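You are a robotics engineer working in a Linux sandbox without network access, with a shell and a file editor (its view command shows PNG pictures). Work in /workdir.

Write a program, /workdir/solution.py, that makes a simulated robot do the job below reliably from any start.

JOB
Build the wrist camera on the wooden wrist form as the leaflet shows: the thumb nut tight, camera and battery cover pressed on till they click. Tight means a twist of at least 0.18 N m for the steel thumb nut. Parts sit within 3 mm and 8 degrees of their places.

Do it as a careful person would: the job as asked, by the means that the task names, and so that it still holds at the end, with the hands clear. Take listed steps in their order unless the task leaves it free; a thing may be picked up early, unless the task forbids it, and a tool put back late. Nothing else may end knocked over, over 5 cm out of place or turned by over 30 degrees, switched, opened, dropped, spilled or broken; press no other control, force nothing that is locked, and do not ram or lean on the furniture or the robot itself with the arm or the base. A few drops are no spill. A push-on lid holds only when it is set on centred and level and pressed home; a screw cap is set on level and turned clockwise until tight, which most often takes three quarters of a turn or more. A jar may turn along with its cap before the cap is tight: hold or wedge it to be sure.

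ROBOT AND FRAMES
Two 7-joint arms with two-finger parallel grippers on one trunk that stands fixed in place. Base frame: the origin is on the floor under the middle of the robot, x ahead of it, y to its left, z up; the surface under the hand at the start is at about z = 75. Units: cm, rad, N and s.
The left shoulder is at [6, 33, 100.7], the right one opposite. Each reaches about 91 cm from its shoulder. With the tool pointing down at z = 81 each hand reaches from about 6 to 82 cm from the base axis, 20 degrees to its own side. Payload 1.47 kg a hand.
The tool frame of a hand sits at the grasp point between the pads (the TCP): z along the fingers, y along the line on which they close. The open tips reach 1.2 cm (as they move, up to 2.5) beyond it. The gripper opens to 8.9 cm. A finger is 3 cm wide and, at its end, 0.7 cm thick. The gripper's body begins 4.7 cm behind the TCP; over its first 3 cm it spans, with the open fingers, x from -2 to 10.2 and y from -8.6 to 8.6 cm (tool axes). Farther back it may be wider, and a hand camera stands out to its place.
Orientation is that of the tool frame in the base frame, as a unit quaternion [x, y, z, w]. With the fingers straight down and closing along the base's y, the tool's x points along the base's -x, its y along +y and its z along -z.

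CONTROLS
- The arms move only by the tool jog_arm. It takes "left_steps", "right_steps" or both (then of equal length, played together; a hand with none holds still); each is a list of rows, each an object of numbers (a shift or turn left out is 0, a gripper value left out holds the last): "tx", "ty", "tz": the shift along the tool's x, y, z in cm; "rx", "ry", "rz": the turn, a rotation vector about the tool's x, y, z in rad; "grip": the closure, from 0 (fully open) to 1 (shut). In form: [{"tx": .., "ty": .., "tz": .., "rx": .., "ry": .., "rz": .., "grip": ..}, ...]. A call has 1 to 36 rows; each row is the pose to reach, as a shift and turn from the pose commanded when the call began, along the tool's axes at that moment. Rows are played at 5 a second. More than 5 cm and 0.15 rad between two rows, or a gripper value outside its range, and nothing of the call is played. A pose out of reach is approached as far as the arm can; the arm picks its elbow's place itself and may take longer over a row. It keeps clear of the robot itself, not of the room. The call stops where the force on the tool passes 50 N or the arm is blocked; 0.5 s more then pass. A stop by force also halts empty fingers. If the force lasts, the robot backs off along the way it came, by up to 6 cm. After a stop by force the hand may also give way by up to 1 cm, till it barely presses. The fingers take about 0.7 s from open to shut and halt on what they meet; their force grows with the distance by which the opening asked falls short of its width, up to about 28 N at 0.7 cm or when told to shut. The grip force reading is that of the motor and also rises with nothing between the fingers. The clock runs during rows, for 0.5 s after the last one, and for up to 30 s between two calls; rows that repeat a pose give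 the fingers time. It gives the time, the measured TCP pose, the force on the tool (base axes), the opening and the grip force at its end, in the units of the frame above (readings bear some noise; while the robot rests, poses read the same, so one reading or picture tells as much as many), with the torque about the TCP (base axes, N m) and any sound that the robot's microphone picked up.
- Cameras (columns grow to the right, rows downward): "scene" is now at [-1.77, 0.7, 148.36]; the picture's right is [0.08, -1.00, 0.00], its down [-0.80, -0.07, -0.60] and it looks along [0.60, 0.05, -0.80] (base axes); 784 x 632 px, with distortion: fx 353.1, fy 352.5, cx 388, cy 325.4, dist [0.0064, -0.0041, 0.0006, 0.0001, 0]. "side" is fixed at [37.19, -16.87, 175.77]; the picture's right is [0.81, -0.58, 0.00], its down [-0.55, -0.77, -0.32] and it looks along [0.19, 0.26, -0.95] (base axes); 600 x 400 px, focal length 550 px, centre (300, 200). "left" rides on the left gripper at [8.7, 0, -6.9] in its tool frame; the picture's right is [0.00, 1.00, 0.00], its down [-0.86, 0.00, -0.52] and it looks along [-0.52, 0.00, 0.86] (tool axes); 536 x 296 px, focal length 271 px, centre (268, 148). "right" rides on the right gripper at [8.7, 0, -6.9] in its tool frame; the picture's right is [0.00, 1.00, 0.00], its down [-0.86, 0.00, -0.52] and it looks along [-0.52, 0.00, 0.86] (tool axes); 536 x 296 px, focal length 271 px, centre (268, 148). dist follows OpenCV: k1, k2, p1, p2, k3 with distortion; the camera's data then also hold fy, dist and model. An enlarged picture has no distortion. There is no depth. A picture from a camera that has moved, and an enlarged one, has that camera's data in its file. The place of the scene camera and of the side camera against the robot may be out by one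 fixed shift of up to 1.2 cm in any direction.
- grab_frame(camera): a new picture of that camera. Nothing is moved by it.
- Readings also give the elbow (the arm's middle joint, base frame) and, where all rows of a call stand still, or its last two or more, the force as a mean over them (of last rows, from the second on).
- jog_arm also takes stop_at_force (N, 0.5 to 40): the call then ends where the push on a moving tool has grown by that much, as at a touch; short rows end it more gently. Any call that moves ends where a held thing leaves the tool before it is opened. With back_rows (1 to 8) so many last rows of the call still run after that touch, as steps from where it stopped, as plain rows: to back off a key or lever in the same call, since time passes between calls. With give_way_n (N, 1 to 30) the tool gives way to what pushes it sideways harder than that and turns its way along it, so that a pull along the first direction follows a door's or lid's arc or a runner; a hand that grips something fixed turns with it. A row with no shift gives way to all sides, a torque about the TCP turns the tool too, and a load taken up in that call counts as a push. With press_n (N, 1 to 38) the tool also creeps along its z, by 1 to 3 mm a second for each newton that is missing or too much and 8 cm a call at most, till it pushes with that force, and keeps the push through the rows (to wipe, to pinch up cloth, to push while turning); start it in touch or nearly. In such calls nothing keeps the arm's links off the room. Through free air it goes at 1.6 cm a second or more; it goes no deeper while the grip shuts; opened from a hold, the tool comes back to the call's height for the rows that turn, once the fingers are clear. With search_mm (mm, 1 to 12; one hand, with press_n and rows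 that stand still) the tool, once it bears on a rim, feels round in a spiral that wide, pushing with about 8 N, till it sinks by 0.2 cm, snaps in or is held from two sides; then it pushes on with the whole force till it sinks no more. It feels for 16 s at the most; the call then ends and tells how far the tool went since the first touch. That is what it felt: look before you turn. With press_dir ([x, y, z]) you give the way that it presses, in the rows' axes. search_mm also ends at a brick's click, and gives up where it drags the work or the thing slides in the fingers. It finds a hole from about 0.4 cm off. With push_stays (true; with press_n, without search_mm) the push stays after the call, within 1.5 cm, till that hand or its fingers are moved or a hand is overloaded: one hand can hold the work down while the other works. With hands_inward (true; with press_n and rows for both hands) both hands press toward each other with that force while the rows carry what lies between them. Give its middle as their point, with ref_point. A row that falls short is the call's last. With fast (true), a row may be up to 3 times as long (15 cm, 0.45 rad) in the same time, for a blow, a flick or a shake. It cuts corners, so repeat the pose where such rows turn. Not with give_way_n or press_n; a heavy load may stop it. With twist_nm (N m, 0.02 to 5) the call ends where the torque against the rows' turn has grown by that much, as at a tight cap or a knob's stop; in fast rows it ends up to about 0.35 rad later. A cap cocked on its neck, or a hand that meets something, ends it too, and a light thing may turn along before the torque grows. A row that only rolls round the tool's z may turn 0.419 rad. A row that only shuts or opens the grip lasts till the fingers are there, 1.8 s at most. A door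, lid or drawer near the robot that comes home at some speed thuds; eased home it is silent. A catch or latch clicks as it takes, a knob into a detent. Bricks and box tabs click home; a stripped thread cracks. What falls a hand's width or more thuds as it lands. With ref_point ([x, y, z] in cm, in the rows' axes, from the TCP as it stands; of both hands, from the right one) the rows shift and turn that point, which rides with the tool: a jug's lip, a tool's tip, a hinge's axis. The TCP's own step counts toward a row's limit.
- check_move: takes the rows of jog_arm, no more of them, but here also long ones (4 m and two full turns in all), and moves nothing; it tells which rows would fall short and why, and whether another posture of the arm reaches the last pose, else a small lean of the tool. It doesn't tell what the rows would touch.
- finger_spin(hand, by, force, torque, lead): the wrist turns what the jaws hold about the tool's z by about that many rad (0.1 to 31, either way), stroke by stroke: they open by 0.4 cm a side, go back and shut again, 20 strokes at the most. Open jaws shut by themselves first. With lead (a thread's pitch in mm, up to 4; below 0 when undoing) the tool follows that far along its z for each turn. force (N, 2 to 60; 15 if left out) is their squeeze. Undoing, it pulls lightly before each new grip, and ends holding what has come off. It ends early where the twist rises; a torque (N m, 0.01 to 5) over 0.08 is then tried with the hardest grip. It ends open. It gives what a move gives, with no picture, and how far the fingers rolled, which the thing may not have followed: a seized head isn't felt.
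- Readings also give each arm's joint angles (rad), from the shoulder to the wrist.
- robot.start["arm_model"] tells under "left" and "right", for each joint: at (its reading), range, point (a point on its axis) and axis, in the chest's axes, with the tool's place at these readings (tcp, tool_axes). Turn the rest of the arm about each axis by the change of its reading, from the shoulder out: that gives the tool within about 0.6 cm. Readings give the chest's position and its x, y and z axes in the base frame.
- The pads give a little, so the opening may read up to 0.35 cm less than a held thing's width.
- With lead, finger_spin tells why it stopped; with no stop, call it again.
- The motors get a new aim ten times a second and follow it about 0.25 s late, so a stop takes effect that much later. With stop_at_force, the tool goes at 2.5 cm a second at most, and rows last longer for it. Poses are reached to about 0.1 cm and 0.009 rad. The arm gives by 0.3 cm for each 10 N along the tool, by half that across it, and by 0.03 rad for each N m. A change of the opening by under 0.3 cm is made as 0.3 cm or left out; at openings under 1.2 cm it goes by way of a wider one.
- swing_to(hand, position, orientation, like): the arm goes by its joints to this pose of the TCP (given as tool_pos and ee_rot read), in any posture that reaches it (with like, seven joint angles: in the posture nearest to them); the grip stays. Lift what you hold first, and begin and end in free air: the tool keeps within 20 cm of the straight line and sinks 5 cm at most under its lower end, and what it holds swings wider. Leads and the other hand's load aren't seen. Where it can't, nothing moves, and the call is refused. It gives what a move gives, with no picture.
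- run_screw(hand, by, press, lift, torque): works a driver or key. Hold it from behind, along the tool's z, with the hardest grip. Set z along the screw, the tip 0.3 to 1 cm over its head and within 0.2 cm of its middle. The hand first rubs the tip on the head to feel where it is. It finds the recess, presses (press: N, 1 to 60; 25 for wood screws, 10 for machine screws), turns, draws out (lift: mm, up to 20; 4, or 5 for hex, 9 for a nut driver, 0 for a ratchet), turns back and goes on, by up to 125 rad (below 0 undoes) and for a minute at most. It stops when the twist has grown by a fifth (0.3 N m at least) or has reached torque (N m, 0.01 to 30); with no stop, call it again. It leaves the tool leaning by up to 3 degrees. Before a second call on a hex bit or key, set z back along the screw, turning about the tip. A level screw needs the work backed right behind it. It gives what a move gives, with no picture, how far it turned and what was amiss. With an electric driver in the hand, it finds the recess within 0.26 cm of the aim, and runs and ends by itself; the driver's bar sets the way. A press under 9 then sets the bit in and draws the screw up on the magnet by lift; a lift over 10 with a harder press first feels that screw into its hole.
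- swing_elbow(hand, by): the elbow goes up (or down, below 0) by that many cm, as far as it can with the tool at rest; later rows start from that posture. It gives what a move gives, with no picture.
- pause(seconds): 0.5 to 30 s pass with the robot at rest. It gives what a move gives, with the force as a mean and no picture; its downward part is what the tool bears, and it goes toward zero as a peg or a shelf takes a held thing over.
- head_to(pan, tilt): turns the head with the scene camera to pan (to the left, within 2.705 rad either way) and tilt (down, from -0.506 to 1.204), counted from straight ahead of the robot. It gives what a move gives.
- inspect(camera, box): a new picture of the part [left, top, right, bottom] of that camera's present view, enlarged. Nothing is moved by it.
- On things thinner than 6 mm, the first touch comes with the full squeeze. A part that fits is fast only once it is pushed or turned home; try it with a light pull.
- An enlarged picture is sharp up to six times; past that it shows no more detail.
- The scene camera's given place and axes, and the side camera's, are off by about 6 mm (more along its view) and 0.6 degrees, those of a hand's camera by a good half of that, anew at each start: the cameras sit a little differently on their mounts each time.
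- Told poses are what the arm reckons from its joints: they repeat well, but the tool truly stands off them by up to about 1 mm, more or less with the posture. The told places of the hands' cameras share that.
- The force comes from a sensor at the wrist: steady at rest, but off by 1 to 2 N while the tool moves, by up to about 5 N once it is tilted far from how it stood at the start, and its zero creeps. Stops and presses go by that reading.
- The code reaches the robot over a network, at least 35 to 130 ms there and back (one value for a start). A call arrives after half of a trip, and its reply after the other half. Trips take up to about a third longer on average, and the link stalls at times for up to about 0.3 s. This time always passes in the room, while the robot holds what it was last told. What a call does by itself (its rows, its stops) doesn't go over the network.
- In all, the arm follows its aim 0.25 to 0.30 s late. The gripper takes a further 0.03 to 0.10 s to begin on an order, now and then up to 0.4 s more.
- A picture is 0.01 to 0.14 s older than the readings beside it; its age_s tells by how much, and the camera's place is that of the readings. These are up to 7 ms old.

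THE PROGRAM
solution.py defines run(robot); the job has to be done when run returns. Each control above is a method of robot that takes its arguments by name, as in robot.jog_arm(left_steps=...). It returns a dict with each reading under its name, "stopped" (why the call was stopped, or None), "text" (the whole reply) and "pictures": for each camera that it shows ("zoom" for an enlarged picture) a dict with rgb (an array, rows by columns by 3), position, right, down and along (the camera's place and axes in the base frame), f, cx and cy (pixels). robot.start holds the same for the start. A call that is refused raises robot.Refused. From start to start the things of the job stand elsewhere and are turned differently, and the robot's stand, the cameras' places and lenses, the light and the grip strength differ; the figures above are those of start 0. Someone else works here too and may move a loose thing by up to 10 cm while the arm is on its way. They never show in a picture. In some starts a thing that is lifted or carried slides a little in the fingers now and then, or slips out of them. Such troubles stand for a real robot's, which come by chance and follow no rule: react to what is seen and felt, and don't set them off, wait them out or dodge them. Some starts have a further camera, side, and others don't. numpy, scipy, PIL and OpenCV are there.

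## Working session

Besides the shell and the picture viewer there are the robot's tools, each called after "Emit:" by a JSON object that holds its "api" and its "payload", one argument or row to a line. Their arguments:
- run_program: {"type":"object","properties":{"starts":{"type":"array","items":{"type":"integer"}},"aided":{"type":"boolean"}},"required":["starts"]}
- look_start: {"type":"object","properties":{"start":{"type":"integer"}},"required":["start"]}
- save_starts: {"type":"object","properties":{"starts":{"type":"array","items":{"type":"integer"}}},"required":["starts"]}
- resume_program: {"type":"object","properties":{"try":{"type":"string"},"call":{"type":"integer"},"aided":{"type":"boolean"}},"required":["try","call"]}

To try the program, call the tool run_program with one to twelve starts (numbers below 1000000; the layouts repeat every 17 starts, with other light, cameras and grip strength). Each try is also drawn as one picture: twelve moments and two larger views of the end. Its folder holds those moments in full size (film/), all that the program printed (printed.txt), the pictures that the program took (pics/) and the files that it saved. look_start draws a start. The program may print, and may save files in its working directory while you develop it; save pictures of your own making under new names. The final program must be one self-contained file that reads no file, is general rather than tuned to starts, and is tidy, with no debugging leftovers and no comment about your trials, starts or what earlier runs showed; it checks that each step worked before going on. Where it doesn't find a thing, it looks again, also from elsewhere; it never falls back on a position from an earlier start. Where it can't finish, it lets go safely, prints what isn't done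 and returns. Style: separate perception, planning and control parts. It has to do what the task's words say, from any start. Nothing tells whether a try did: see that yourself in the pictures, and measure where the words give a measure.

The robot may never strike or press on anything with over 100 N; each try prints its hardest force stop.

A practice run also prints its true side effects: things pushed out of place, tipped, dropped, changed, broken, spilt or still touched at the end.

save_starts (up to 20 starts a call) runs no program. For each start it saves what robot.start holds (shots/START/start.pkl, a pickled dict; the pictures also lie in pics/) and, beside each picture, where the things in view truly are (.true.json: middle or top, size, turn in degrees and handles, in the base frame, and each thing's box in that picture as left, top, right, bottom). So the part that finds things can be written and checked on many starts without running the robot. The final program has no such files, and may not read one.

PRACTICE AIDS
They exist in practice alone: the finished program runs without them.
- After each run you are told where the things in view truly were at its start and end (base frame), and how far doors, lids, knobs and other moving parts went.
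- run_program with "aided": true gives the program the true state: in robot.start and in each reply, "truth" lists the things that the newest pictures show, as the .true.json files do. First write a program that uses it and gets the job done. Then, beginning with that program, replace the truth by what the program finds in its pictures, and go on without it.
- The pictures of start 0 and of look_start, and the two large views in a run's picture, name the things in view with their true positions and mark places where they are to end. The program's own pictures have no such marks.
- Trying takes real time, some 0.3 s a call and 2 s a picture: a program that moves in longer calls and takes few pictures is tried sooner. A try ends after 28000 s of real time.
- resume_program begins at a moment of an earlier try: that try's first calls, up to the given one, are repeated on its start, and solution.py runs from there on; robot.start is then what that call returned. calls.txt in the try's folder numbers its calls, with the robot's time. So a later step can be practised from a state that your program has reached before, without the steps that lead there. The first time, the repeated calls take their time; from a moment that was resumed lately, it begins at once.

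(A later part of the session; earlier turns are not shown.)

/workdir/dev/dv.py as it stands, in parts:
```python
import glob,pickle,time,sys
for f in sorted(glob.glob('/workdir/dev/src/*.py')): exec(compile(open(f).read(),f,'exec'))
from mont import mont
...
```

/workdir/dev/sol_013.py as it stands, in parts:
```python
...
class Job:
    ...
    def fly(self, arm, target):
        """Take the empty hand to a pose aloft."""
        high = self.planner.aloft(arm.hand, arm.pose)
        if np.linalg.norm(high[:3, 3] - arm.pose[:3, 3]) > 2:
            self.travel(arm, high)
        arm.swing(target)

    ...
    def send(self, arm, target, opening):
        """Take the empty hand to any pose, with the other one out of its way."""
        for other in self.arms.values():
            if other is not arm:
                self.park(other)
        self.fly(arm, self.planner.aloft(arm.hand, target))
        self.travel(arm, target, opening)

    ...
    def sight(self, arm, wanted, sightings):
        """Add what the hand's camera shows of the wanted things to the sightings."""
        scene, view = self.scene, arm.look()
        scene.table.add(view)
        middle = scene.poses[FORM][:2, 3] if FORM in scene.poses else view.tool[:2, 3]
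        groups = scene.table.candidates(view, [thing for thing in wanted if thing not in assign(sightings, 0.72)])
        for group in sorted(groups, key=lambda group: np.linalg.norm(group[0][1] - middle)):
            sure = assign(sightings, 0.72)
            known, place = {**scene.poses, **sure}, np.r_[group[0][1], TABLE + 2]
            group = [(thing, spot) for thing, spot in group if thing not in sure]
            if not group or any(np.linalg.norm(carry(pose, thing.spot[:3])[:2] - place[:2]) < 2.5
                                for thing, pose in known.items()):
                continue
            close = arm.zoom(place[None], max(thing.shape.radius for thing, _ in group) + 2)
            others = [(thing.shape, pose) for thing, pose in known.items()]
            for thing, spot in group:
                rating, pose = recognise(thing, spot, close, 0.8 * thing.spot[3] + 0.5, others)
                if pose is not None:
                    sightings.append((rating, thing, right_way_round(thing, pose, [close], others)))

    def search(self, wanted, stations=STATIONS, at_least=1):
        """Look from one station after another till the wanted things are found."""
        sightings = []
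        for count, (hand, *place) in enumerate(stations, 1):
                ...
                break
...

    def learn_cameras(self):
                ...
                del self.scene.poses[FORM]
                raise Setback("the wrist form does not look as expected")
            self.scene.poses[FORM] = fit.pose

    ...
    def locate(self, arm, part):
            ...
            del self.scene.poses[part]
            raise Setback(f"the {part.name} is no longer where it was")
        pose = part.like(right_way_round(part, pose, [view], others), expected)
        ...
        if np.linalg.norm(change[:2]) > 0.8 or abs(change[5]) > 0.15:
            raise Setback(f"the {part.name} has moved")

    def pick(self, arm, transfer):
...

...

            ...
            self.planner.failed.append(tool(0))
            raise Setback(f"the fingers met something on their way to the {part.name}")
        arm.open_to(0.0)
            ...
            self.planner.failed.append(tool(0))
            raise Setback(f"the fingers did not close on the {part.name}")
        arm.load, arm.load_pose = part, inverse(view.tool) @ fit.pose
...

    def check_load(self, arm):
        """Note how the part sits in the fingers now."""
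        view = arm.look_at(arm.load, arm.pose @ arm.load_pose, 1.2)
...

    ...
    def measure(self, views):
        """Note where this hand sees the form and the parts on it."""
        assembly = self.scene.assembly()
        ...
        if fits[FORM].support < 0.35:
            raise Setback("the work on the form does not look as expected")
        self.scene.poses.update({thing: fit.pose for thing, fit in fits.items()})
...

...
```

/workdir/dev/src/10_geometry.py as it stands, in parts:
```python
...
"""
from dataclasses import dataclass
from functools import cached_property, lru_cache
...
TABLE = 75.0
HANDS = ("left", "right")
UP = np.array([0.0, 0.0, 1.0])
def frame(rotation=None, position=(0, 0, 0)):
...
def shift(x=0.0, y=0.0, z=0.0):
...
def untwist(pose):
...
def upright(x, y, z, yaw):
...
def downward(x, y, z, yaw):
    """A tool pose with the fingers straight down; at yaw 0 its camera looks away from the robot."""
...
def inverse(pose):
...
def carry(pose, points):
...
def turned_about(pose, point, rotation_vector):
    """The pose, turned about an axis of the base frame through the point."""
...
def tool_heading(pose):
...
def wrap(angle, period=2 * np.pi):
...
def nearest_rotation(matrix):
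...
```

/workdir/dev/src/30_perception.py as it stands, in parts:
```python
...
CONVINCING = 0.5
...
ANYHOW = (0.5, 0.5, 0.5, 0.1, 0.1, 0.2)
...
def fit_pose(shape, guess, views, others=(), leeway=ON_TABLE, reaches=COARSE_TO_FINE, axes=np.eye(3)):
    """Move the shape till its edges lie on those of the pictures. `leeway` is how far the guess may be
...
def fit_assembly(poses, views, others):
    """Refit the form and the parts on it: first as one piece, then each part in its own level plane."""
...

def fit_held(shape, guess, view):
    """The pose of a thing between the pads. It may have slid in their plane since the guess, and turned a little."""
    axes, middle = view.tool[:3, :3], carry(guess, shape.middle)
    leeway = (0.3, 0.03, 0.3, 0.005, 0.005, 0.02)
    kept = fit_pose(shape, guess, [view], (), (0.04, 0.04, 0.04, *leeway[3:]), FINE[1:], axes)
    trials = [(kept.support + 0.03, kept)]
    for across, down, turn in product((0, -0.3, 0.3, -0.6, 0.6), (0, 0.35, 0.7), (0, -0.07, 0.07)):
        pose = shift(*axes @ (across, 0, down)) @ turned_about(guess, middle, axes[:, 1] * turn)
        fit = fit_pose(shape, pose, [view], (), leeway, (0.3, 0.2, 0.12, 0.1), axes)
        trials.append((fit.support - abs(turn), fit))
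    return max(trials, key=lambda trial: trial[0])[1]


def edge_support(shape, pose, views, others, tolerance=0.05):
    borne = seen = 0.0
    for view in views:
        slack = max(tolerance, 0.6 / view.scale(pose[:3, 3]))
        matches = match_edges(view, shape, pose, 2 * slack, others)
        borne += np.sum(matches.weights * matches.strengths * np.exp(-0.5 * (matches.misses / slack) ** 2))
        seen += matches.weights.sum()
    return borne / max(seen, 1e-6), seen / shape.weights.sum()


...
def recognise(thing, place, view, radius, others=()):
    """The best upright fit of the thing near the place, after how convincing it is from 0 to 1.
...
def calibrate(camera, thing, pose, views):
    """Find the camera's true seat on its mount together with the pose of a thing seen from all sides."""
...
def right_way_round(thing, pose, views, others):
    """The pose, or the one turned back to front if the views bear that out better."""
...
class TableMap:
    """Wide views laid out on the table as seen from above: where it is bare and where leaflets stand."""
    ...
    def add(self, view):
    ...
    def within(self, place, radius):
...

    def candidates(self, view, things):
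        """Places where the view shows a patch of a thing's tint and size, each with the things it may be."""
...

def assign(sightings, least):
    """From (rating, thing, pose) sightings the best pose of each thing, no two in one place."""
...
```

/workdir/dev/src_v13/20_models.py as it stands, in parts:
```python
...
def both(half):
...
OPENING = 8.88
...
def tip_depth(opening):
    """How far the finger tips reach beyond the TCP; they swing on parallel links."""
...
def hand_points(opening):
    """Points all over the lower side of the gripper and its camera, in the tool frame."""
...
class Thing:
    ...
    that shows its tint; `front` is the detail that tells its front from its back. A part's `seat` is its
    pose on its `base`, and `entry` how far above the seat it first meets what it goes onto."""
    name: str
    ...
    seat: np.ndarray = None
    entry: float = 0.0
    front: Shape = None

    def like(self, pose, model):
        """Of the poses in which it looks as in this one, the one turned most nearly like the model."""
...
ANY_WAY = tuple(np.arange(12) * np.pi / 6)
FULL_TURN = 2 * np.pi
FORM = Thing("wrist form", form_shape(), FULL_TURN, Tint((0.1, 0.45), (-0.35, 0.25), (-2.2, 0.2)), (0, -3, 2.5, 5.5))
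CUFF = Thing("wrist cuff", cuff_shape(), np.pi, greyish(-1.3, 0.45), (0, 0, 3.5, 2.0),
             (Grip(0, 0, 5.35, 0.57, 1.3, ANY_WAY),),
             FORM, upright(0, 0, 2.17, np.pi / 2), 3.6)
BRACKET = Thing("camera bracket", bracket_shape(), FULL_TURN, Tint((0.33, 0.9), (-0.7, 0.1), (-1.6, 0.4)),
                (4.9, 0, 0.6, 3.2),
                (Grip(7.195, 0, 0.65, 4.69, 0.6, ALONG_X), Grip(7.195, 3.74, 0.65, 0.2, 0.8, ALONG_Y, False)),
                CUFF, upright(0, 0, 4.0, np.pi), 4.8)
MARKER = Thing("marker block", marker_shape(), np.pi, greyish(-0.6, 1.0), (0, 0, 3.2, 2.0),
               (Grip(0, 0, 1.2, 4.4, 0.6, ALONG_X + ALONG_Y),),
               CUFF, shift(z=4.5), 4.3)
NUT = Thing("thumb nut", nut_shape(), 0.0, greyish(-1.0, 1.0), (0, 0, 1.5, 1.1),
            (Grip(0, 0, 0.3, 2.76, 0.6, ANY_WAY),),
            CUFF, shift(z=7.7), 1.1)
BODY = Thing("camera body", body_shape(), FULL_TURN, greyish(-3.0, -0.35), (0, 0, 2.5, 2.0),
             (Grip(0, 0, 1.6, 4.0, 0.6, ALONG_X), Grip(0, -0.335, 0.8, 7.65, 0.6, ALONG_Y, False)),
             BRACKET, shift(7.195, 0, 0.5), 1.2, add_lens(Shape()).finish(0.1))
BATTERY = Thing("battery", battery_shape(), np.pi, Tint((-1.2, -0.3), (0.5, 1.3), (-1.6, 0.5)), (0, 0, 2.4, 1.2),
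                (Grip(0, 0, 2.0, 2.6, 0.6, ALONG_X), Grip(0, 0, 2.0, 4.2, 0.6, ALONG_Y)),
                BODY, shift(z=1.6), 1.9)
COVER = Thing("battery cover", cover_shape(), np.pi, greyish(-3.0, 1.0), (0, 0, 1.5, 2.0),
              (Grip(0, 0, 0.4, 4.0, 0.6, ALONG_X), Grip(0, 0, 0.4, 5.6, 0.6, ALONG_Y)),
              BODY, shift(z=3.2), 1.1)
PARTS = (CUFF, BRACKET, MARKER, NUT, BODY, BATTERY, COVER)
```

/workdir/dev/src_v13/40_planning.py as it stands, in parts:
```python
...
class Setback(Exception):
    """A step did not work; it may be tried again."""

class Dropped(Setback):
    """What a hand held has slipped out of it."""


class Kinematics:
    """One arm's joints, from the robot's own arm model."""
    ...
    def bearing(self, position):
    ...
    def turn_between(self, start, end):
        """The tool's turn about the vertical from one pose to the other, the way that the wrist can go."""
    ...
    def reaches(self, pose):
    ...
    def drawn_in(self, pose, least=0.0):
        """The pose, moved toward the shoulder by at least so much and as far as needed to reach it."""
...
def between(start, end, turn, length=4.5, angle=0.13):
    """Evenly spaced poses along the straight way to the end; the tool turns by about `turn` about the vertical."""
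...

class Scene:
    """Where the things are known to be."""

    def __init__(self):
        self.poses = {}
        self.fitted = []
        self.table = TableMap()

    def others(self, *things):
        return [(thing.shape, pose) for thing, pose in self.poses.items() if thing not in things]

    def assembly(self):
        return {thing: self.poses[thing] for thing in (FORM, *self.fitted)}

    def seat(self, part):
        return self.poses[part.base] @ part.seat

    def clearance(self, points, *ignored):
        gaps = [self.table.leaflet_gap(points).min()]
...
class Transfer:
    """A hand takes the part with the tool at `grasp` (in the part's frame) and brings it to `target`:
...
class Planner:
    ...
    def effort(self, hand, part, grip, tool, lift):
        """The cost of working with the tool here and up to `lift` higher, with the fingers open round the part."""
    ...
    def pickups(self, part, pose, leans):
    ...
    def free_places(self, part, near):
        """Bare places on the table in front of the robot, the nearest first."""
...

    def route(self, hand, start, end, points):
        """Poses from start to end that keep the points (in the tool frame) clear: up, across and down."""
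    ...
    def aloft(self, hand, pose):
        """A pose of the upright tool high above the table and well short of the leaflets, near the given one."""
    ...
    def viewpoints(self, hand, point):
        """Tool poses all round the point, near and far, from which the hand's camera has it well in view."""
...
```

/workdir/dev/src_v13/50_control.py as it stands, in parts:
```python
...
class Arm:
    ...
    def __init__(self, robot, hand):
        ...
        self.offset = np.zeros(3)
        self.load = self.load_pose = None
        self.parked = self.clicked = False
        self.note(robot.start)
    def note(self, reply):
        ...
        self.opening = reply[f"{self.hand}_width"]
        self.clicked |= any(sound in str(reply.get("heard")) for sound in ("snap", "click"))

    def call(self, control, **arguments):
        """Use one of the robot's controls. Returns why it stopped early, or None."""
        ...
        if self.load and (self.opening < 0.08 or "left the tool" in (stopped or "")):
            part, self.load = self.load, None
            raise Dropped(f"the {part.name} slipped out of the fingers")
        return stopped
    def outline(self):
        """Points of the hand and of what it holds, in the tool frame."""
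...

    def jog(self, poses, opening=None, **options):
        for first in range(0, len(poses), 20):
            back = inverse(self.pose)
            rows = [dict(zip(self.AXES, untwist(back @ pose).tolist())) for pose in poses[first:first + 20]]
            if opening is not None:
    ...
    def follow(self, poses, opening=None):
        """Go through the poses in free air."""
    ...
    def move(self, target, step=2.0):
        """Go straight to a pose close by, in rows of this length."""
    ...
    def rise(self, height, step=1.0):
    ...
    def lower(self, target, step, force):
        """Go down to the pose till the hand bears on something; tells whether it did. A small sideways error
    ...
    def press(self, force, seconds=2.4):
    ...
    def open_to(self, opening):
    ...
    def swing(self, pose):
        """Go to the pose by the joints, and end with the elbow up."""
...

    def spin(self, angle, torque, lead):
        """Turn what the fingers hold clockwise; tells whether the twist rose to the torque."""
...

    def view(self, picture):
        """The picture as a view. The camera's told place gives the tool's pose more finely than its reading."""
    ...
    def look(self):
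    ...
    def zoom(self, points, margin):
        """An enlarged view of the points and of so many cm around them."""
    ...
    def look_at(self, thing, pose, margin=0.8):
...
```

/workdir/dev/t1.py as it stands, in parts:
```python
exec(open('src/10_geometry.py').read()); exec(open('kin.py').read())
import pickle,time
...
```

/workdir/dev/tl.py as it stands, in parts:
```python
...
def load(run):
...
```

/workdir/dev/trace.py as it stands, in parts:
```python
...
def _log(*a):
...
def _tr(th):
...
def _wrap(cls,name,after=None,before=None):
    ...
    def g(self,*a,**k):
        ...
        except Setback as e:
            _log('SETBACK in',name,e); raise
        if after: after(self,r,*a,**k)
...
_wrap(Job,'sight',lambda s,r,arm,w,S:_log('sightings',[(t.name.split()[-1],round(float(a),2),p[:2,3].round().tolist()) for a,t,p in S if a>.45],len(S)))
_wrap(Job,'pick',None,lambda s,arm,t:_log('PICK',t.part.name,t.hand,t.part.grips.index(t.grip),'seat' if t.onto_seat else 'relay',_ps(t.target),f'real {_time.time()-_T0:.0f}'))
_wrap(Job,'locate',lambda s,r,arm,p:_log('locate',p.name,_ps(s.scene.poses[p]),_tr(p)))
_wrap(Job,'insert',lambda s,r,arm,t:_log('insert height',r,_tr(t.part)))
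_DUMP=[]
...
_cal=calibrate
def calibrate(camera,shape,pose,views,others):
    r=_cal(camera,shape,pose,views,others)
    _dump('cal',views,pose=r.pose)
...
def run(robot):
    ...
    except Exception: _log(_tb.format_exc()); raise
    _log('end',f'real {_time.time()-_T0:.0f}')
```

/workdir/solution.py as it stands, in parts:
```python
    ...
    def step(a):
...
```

```bash
cd /workdir/dev; cat > ed.py <<'P'
def sub(f,a,b):
    f='/workdir/dev/src/'+f; s=open(f).read(); assert s.count(a)==1,(f,a,s.count(a)); open(f,'w').write(s.replace(a,b))
def cut(f,a,b,new):
    f='/workdir/dev/src/'+f; s=open(f).read(); i=s.index(a); j=s.index(b,i) if b else len(s); open(f,'w').write(s[:i]+new+s[j:])
G,M,P,L,C,J='10_geometry.py','20_models.py','30_perception.py','40_planning.py','50_control.py','60_job.py'
P
python3 - <<'EOF'
from ed import *
cut(P,"def fit_held","def edge_support",'''def fit_held(shape, guess, view):
    """The pose of a thing between the pads. It may have slid down since the guess. One picture hardly tells a
    slide across from that, so such a slide or a turn is believed only where it fits much better."""
    closing, middle = view.tool[:3, 1], carry(guess, shape.middle)
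    axes = nearest_rotation(np.c_[np.cross(closing, -UP), closing, -UP])

    def best(starts, leeway_across):
        poses = [shift(*axes @ (across, 0, down)) @ turned_about(guess, middle, closing * turn)
                 for across, down, turn in starts]
        leeway = (leeway_across, 0.03, 0.3, 0.005, 0.005, 0.02)
        fits = [fit_pose(shape, pose, [view], (), leeway, (0.3, 0.2, 0.12, 0.1), axes) for pose in poses]
        return max(fits, key=lambda fit: fit.support)

    sunk = best([(0, down, 0) for down in (0, 0.3, 0.6, 0.9, -0.3)], 0.003)
    if sunk.support > 0.75:
        return sunk
    askew = best(product((0, -0.4, 0.4), (0, 0.35, 0.7), (0, -0.08, 0.08, -0.2, 0.2)), 0.3)
    return askew if askew.support > sunk.support + 0.2 else sunk


''')
sub(M,'''pose on its `base`, and `entry` how far above the seat it first meets what it goes onto."""''','''pose on its `base`, `entry` how far above the seat it first meets what it goes onto, and `rest` how far
    above the seat it stays until it is screwed or pressed home."""''')
sub(M,"    entry: float = 0.0\n","    entry: float = 0.0\n    rest: float = 0.0\n")
sub(M,"CUFF, shift(z=7.7), 1.1)","CUFF, shift(z=7.7), 1.1, 0.62)")
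sub(M,"0.5), 1.2, add_lens","0.5), 1.2, 0.12, add_lens")
sub(M,"BODY, shift(z=3.2), 1.1)","BODY, shift(z=3.2), 1.1, 0.2)")
sub(M,"PARTS = (CUFF, BRACKET, MARKER, NUT, BODY, BATTERY, COVER)","PARTS = (CUFF, BRACKET, MARKER, NUT, BODY, BATTERY, COVER)\nTHREAD_LEAD = 0.1 / FULL_TURN")

cut(L,"class Scene:","    def others",'''class Scene:
    """Where the things are known to be, and where those that are missing were last."""

    def __init__(self):
        self.poses = {}
        self.last_places = {}
        self.fitted = []
        self.table = TableMap()

    def take(self, part):
        if part in self.fitted:
            self.fitted.remove(part)
        self.last_places[part] = carry(self.poses.pop(part), part.shape.middle)

''')
sub(L,'''    def clearance(self, points, *ignored):''','''    def misfit(self, part, pose):
        """How far the part's middle is from where it belongs, and by what angle it is turned."""
        seat = part.like(self.seat(part), pose)
        return (np.linalg.norm(carry(pose, part.shape.middle) - carry(seat, part.shape.middle)),
                np.linalg.norm(untwist(inverse(seat) @ pose)[3:]))

    def clearance(self, points, *ignored):''')
sub(L,'''    def route(self, hand, start, end, points):''','''    def in_place(self, part):
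        """A transfer that takes hold of a part that is already on its seat."""
        pose = self.scene.poses[part]
        for _, hand, grip, grasp in self.pickups(part, pose, self.LEANS[:1]):
            if grip.for_fitting:
                return Transfer(part, hand, grip, grasp, pose, True)
        raise Setback(f"no hand can reach the {part.name} on the form")

    def put_aside(self, transfer):
        """The transfer, changed so that it ends on a free place of the table."""
        part, options = transfer.part, []
        for place in islice(self.free_places(part, self.scene.last_places[part]), 0, 12, 3):
            for yaw in np.arange(8) * FULL_TURN / 8:
                target = upright(*place, TABLE, yaw) @ shift(*-part.shape.middle * (1, 1, 0))
                options.append((self.effort(transfer.hand, part, transfer.grip, target @ transfer.grasp, self.LIFT), target))
        cost, target = min(options, key=lambda option: option[0], default=(np.inf, None))
        if cost == np.inf:
            raise Setback(f"there is no free place for the {part.name}")
        return replace(transfer, target=target, onto_seat=False)

    def stroke(self, hand, grip, angle):
        """The tool's pose on the seated nut from which it can best turn clockwise by the angle."""
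        seat, options = self.scene.seat(NUT), []
        for yaw in ANY_WAY:
            poses = [downward(*seat[:2, 3], seat[2, 3] + grip.tips + tip_depth(grip.width), yaw - turn)
                     for turn in np.linspace(0, angle, 7)]
            if abs(self.kinematics[hand].turn_between(poses[0], poses[-1]) + angle) < 0.1:
                options.append((sum(self.effort(hand, NUT, grip, pose, NUT.entry) for pose in poses), poses[0]))
        cost, start = min(options, key=lambda option: option[0])
        if cost == np.inf:
            raise Setback("the hand has no room to turn the nut")
        return start

    def route(self, hand, start, end, points):''')
s=open('src/'+L).read().rstrip('\n')+'''

    def stations_round(self, place):
        """Hands and their poses from which the surroundings of the place are in view."""
        stations = []
        for hand, roll in product(HANDS, (2.5, 1.3)):
            kinematics = self.kinematics[hand]
            yaw = kinematics.bearing(place) + kinematics.side * (np.pi - roll)
            pose = kinematics.drawn_in(downward(*place[:2], TABLE + 27, yaw) @ shift(x=3.5))
            if kinematics.reaches(pose) and self.scene.clearance(carry(pose, hand_points(OPENING))) > 2:
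                stations.append((np.linalg.norm((place - kinematics.shoulder)[:2]), hand, pose))
        return [station[1:] for station in sorted(stations, key=lambda station: station[0])[:2]]
'''
open('src/'+L,'w').write(s)
sub(G,"from dataclasses import dataclass","from dataclasses import dataclass, replace")

sub(C,"        self.load = self.load_pose = None\n","        self.transfer = self.load = self.load_pose = None\n")
sub(C,"        self.clicked |= ",'        self.twist = reply[f"{self.hand}_ft_torque"][2]\n        self.clicked |= ')
sub(C,'''            part, self.load = self.load, None
            raise Dropped(f"the {part.name} slipped out of the fingers")''','''            part, self.load = self.load, None
            raise Setback(f"the {part.name} slipped out of the fingers")''')
sub(L,'''class Dropped(Setback):
    """What a hand held has slipped out of it."""


''','')
sub(C,'''    def jog(self, poses, opening=None, **options):
        for first in range(0, len(poses), 20):
            back = inverse(self.pose)
            rows = [dict(zip(self.AXES, untwist(back @ pose).tolist())) for pose in poses[first:first + 20]]''','''    def jog(self, poses, opening=None, per_call=20, **options):
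        for first in range(0, len(poses), per_call):
            back = inverse(self.pose)
            rows = [dict(zip(self.AXES, untwist(back @ pose).tolist())) for pose in poses[first:first + per_call]]''')
cut(C,"    def spin(self","    def view(",'''    def roll(self, target, **options):
        """Turn the upright tool about its own axis to the target; tells whether something stopped it."""
        turn = self.kinematics.turn_between(self.pose, target)
        return bool(self.jog(between(self.pose, target, turn, angle=0.31), per_call=9, **options))

    def wring(self, step, count, torque):
        """Roll on in small steps, clockwise if above 0, till the twist at rest has reached the torque."""
        for _ in range(count):
            self.call("jog_arm", **{f"{self.hand}_steps": [{"rz": step}]})
            if (self.twist - torque) * step > 0:
                return True
        return False

    def spin_tight(self, torque):
        """Let the robot tighten what the fingers are round with its hardest grip; tells whether it did."""
        stopped = self.call("finger_spin", hand=self.hand, by=2.0, force=30, torque=torque)
        return "rose to the torque" in (stopped or "")

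''')
EOF
cat > src/60_job.py <<'EOF'
# ======================================================================================
# The job
# ======================================================================================

STATIONS = [(hand, downward(*place)) for hand, *place in (
    ("left", 58, 17, 105, 0.25), ("left", 33, 17, 108, 0.1), ("right", 58, -17, 105, -0.25),
    ("right", 33, -17, 108, -0.1), ("right", 48, -4, 104, -1.2), ("right", 52, -28, 103, 1.4),
    ("left", 48, 4, 104, 1.2), ("left", 52, 28, 103, -1.4), ("left", 58, 0, 101, 2.8),
    ("left", 24, 12, 108, 0.0), ("right", 24, -12, 108, 0.0))]
NUDGES = ((0, 0, 0), (0, 0, 0), (0, 0, 0.035), (0, 0, -0.035), (0.1, 0, 0), (-0.1, 0, 0), (0, 0.1, 0), (0, -0.1, 0))
STROKE = 2.4
TIGHT = 0.28


class Job:
    def __init__(self, robot):
        self.arms = {hand: Arm(robot, hand) for hand in HANDS}
        self.scene = Scene()
        self.planner = Planner(self.scene, {hand: arm.kinematics for hand, arm in self.arms.items()})
        self.done = []

    # ---- getting about ----

    def travel(self, arm, target, opening=None):
        arm.follow(self.planner.route(arm.hand, arm.pose, target, arm.outline()), opening)

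    def fly(self, arm, target):
        """Take the empty hand to a pose aloft."""
        high = self.planner.aloft(arm.hand, arm.pose)
        if np.linalg.norm(high[:3, 3] - arm.pose[:3, 3]) > 2:
            self.travel(arm, high)
        arm.swing(target)

    def park(self, *arms):
        for arm in arms:
            if not arm.parked:
                side = arm.kinematics.side
                self.fly(arm, downward(30, 38 * side, TABLE + 30, 1.3 * side))
                arm.parked = True

    def send(self, arm, target, opening):
        """Take the empty hand to any pose, with the other one out of its way."""
        self.park(*(other for other in self.arms.values() if other is not arm))
        self.fly(arm, self.planner.aloft(arm.hand, target))
        self.travel(arm, target, opening)

    # ---- finding things ----

    def sight(self, arm, wanted, sightings):
        """Add what the hand's camera shows of the wanted things to the sightings."""
        scene, view = self.scene, arm.look()
        scene.table.add(view)
        middle = scene.poses[FORM][:2, 3] if FORM in scene.poses else view.tool[:2, 3]
        groups = scene.table.candidates(view, [thing for thing in wanted if thing not in assign(sightings, 0.72)])
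        for group in sorted(groups, key=lambda group: np.linalg.norm(group[0][1] - middle)):
            sure = assign(sightings, 0.72)
            known, place = {**scene.poses, **sure}, np.r_[group[0][1], TABLE + 2]
            group = [(thing, spot) for thing, spot in group if thing not in sure]
            if not group or any(np.linalg.norm(carry(pose, thing.spot[:3])[:2] - place[:2]) < 2.5
                                for thing, pose in known.items()):
                continue
            close = arm.zoom(place[None], max(thing.shape.radius for thing, _ in group) + 2)
            others = [(thing.shape, pose) for thing, pose in known.items()]
            for thing, spot in group:
                rating, pose = recognise(thing, spot, close, 0.8 * thing.spot[3] + 0.5, others)
                if pose is not None:
                    sightings.append((rating, thing, right_way_round(thing, pose, [close], others)))

    def search(self, wanted, stations, at_least=1):
        """Look from one station after another till the wanted things are found."""
        sightings = []
        for count, (hand, pose) in enumerate(stations, 1):
            arm = self.arms[hand]
            self.send(arm, arm.kinematics.drawn_in(pose), OPENING)
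            self.sight(arm, wanted, sightings)
            if count >= at_least and len(assign(sightings, 0.72 if count < 2 else 0.62)) == len(wanted):
                break
        self.scene.poses.update(assign(sightings, CONVINCING))

    def find(self, thing):
        """Look for a thing whose place is not known, first where it was last."""
        place = self.scene.last_places.get(thing)
        self.search([thing], ([] if place is None else self.planner.stations_round(place)) + STATIONS)
        if thing not in self.scene.poses:
            raise Setback(f"the {thing.name} is nowhere to be seen")

    def calibrate_camera(self, arm):
        """Let the hand's camera learn from the wrist form how it sits on its mount."""
        if FORM not in self.scene.poses:
            self.find(FORM)
        form, views = self.scene.poses[FORM], []
        for pose in self.planner.viewpoints(arm.hand, carry(form, FORM.spot[:3])):
            (self.travel if views else self.send)(arm, pose, OPENING)
            views.append(arm.look_at(FORM, form, 2.0))
        fit = calibrate(arm.camera, FORM, form, views)
        if fit.support < 0.55:
            arm.camera.correction = np.eye(4)
            self.scene.take(FORM)
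            raise Setback("the wrist form does not look as expected")
        arm.camera.calibrated = True
        self.scene.poses[FORM] = fit.pose

    def measure(self, views):
        """Note where this hand sees the form and the parts on it."""
        assembly = self.scene.assembly()
        fits = fit_assembly(assembly, views, self.scene.others(*assembly))
        if fits[FORM].support < 0.35:
            raise Setback("the work on the form does not look as expected")
        self.scene.poses.update({thing: fit.pose for thing, fit in fits.items()})

    def locate(self, arm, part):
        """Look closely at a part that is about to be taken, and note its pose."""
        scene = self.scene
        expected, others = scene.poses[part], scene.others(part)
        view = arm.look_at(part, expected, 2.0)
        if part in scene.fitted:
            return self.measure([view])
        rating, pose = recognise(part, carry(expected, part.spot[:3]), view, 1.5, others)
        if rating < CONVINCING:
            scene.take(part)
            raise Setback(f"the {part.name} is no longer where it was")
        scene.poses[part] = part.like(right_way_round(part, pose, [view], others), expected)
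        change = untwist(inverse(expected) @ scene.poses[part])
        if np.linalg.norm(change[:2]) > 0.8 or abs(change[5]) > 0.15:
            raise Setback(f"the {part.name} has moved")

    # ---- taking and leaving a part ----

    def grasp(self, arm, transfer):
        part, grip, scene = transfer.part, transfer.grip, self.scene

        def tool(height):
            return shift(z=height) @ scene.poses[part] @ transfer.grasp

        clear = part.shape.size[2] - grip.tips + 0.8
        self.send(arm, arm.kinematics.drawn_in(tool(clear + 4)), grip.opening)
        self.locate(arm, part)
        arm.move(tool(clear))
        self.locate(arm, part)
        arm.transfer = transfer
        if arm.lower(tool(0), 0.25, 6) and arm.pose[2, 3] > tool(0.25)[2, 3]:
            self.planner.failed.append(tool(0))
            raise Setback(f"the fingers met something on their way to the {part.name}")
        arm.open_to(0.0)
        view = arm.look_at(part, scene.poses[part])
        fit = fit_pose(part.shape, scene.poses[part], [view], scene.others(part))
        if abs(arm.opening - grip.width + 0.1) > 0.35 or fit.support < 0.4:
            self.planner.failed.append(tool(0))
            raise Setback(f"the fingers did not close on the {part.name}")
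        scene.poses[part] = fit.pose

    def lift(self, arm):
        part = arm.transfer.part
        height = part.entry + 0.8 if part in self.scene.fitted else 2.0
        arm.look()
        arm.load, arm.load_pose = part, inverse(arm.pose) @ self.scene.poses[part]
        self.scene.take(part)
        arm.rise(height, 0.5)

    def check_load(self, arm):
        """Note how the part sits in the fingers now."""
        view = arm.look_at(arm.load, arm.pose @ arm.load_pose, 1.2)
        fit = fit_held(arm.load.shape, view.tool @ arm.load_pose, view)
        arm.load_pose = inverse(view.tool) @ fit.pose

    def rest_load(self, arm):
        self.scene.poses[arm.load] = arm.pose @ arm.load_pose
        arm.load = None

    def withdraw(self, arm):
        """Open the fingers and take them up off the part."""
        transfer, arm.transfer = arm.transfer, None
        arm.open_to(transfer.grip.opening)
        arm.rise(transfer.part.shape.size[2] - transfer.grip.tips + 1.0, 0.7)

    def set_down(self, arm, transfer):
        part = transfer.part
        self.travel(arm, shift(z=2.5) @ transfer.target @ inverse(arm.load_pose))
        self.check_load(arm)
        arm.lower(shift(z=-0.8) @ transfer.target @ inverse(arm.load_pose), 0.15, 4)
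        self.check_load(arm)
        if (arm.pose @ arm.load_pose)[2, 3] > transfer.target[2, 3] + 0.3:
            self.scene.table.mark_taken(carry(transfer.target, part.shape.middle))
            raise Setback(f"the place chosen for the {part.name} is not free")
        self.rest_load(arm)
        self.withdraw(arm)

    # ---- fitting a part ----

    def insert(self, arm, transfer):
        """Bring the held part onto its seat."""
        part, scene = transfer.part, self.scene

        def tool(height, x=0.0, y=0.0, yaw=0.0):
            return part.like(scene.seat(part), transfer.target) @ upright(x, y, height, yaw) @ inverse(arm.load_pose)

        views = []
        aside = [arm.kinematics.drawn_in(tool(part.entry + 2.5) @ shift(y=y)) for y in both(6.0)]
        aside = [pose for pose in aside if scene.clearance(carry(pose, arm.outline())) > 1.0]
        aside.sort(key=lambda pose: np.linalg.norm(pose[:3, 3] - arm.pose[:3, 3]))
        for pose in aside + [arm.kinematics.drawn_in(tool(part.entry + 2.5))]:
            self.travel(arm, pose)
            self.check_load(arm)
            views.append(arm.look_at(part.base, scene.poses[part.base], 1.5))
        self.measure(views)
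        arm.move(tool(part.entry + 1.3), 0.7)
        arm.look()
        arm.lower(tool(part.entry + 0.7), 0.2, 5)
        self.check_load(arm)
        for nudge in NUDGES:
            arm.lower(tool(-0.3, *nudge), 0.12, 5)
            self.check_load(arm)
            if arm.pose[2, 3] < tool(part.rest + 0.2)[2, 3]:
                self.rest_load(arm)
                scene.fitted.append(part)
                return
            arm.rise(0.6, 0.3)
            self.check_load(arm)
        raise Setback(f"the {part.name} will not go down onto its seat")

    def screw_down(self, arm):
        """Turn the nut down the stud, stroke by stroke, till it is tight."""
        scene, grip = self.scene, arm.transfer.grip
        start, seat = self.planner.stroke(arm.hand, grip, STROKE), scene.seat(NUT)

        def tool(turn):
            height = scene.poses[NUT][2, 3] - seat[2, 3] - THREAD_LEAD * turn
            return shift(z=max(0.0, height)) @ start @ upright(0, 0, 0, turn)

        def take_new_grip():
            arm.open_to(grip.opening)
            arm.move(frame(downward(0, 0, 0, tool_heading(arm.pose))[:3, :3], tool(0)[:3, 3]))
            arm.roll(tool(0))
            idle = arm.twist
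            arm.open_to(0.0)
            if abs(arm.opening - grip.width) > 0.3:
                scene.take(NUT)
                raise Setback("the nut is not on the stud")
            return idle

        for _ in range(24):
            take_new_grip()
            snug = arm.roll(tool(STROKE), twist_nm=0.08)
            turned = wrap(tool_heading(start) - tool_heading(arm.pose))
            scene.poses[NUT] = shift(z=-THREAD_LEAD * turned) @ scene.poses[NUT]
            if snug and scene.poses[NUT][2, 3] < seat[2, 3] + 0.25:
                idle = take_new_grip()
                if arm.wring(0.05, 40, idle + TIGHT):
                    # The turning has dragged the parts round within their play; a light twist sets them straight.
                    arm.wring(-0.015, 8, idle - 0.06)
                    return
                if arm.spin_tight(TIGHT):
                    return
        raise Setback("the nut does not get tight")

    def press_home(self, arm):
        for force in (25, 34):
            if not arm.clicked:
                arm.press(force)
        if not arm.clicked:
            self.lift(arm)
            raise Setback(f"the {arm.load.name} did not click")

    def inspect(self, arm, transfer):
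        """Look at the part from two sides to see that it sits on its seat."""
        part, scene, views = transfer.part, self.scene, []
        scene.poses[part] = scene.seat(part)
        for y in both(4.0):
            pose = shift(z=part.shape.size[2] + 2.5) @ transfer.target @ transfer.grasp @ shift(y=y)
            self.travel(arm, arm.kinematics.drawn_in(pose), OPENING)
            views.append(arm.look_at(part, scene.poses[part], 1.5))
        self.measure(views)
        fit = fit_pose(part.shape, scene.poses[part], views, scene.others(part), ANYHOW)
        distance, angle = scene.misfit(part, fit.pose)
        if fit.support < 0.4 or distance > 0.3 or angle > 0.12:
            raise Setback(f"the {part.name} does not sit on its seat")

    def build(self, part):
        scene = self.scene
        while part not in self.done:
            if part not in scene.poses:
                self.find(part)
            transfer = self.planner.in_place(part) if part in scene.fitted else self.planner.transfer(part)
            arm = self.arms[transfer.hand]
            self.grasp(arm, transfer)
            if not transfer.onto_seat:
                self.lift(arm)
                self.set_down(arm, transfer)
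                continue
            arm.clicked = False
            if part not in scene.fitted:
                self.lift(arm)
                self.insert(arm, transfer)
            if part is NUT:
                self.screw_down(arm)
            if part in (BODY, COVER):
                self.press_home(arm)
            self.withdraw(arm)
            self.inspect(arm, transfer)
            self.done.append(part)

    # ---- the whole ----

    def let_go(self, arm):
        """After a setback, put down what the hand holds and take it clear."""
        if arm.load:
            arm.rise(arm.load.entry + 1.0, 0.5)
            self.set_down(arm, self.planner.put_aside(arm.transfer))
        elif arm.transfer:
            part = arm.transfer.part
            if part not in self.scene.poses:
                self.scene.last_places[part] = arm.pose[:3, 3]
            self.withdraw(arm)

    def persist(self, tries, step, *arguments):
        """Take the step; after a setback, free the hands and take it again."""
        for remaining in reversed(range(tries)):
            try:
                for arm in self.arms.values():
                    self.let_go(arm)
                return step(*arguments)
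            except Setback as setback:
                if not remaining:
                    raise
                print(f"Setback: {setback}.")

    def work(self):
        self.persist(3, self.park, *self.arms.values())
        for arm in self.arms.values():
            self.persist(3, self.calibrate_camera, arm)
        self.persist(3, self.search, PARTS, STATIONS, 4)
        for part in PARTS:
            self.persist(10, self.build, part)

    def finish(self):
        self.persist(5, self.park, *self.arms.values())


def run(robot):
    job = Job(robot)
    for stage in (job.work, job.finish):
        try:
            stage()
        except Setback as setback:
            print(f"Giving up: {setback}.")
    missing = [part.name for part in PARTS if part not in job.done]
    print("Not fitted: " + ", ".join(missing) + "." if missing else "The wrist camera is built.")
EOF
python3 - <<'EOF'
from ed import *
sub(P,"    def candidates(self, view, things):","    def mark_taken(self, place):\n        self.bare[self.within(place, 3.0)] = 0\n\n    def candidates(self, view, things):")
s=open('trace.py').read()
s=s.replace("_wrap(Job,'pick',","_wrap(Job,'grasp',")
s=s.replace("_wrap(Job,'insert',lambda s,r,arm,t:_log('insert height',r,_tr(t.part)))","""_wrap(Job,'insert',lambda s,r,arm,t:_log('insert height',round(s.scene.poses[t.part][2,3]-s.scene.seat(t.part)[2,3],2),_tr(t.part)))
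_wrap(Job,'build'); _wrap(Job,'let_go'); _wrap(Job,'calibrate_camera')
_wrap(Scene,'misfit',lambda s,r,p,T:_log('misfit',p.name,np.round(r,3)))""")
s=s.replace("_log('SETBACK in',name,e); raise","\n            if not hasattr(e,'_l'): e._l=1; _log('SETBACK in',name,e)\n            raise")
s=s.replace("""def calibrate(camera,shape,pose,views,others):
    r=_cal(camera,shape,pose,views,others)""","""def calibrate(camera,shape,pose,views):
    r=_cal(camera,shape,pose,views)""")
s=s.replace("_log('end',f'real {_time.time()-_T0:.0f}')","_log('end',f'real {_time.time()-_T0:.0f}',' | '.join(t.name.split()[-1]+_tr(t) for t in PARTS))")
open('trace.py','w').write(s)
EOF
./build.sh trace; python3 -m pyflakes ../solution.py 2>/dev/null | head; python3 t9.py 013_start1 013_start2 013_start7 | cut -c1-150; nproc; uptime
```

```text
013_start1 155 marker block old [-0.12 -0.    0.12  0.01 -0.51  0.05] new [-0.    0.    0.02 -0.01  0.03  0.08] 0.85
013_start1 231 thumb nut old [-0.01 -0.01  0.41 -0.01  0.54  0.  ] new [ 0.   -0.    0.38 -0.    0.01 -0.  ] 0.9
013_start1 286 battery old [  0.09  -0.    -0.07  -0.02 -11.32   0.  ] new [-0.    0.    0.02 -0.01  0.01  0.1 ] 0.6
013_start2 165 marker block old [-0.13 -0.    0.12 -0.03  0.07  0.08] new [-0.   -0.    0.01 -0.    0.1  -0.05] 0.84
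013_start2 234 camera body old [-0.16 -0.01  0.15  0.08 -0.05  0.13] new [ 0.01 -0.    0.03  0.01  0.09 -0.06] 0.74
013_start2 280 battery old [-0.24 -0.    0.23 -0.   -0.94  0.19] new [-0.   -0.    0.01  0.    0.02 -0.06] 0.75
013_start7 131 camera bracket old [-0.01  0.01  0.47  0.2   1.11  0.08] new [-0.    0.    0.47  0.09  0.35  0.03] 0.79
013_start7 274 camera body old [-0.07  0.    0.46 -0.06  0.5  -0.09] new [-0.    0.    0.41 -0.01  0.27 -0.06] 0.85
013_start7 303 battery old [-0.13 -0.    0.11 -0.03 -0.51  0.  ] new [-0.   -0.    0.01 -0.01  0.02  0.  ] 0.85
013_start7 306 battery old [ 0.03 -0.    0.17 -0.02  0.19 -0.02] new [ 0.   -0.    0.19 -0.    0.   -0.02] 0.87
2
 18:15:23 up  1:29,  0 users,  load average: 0.23, 0.20, 0.16
```

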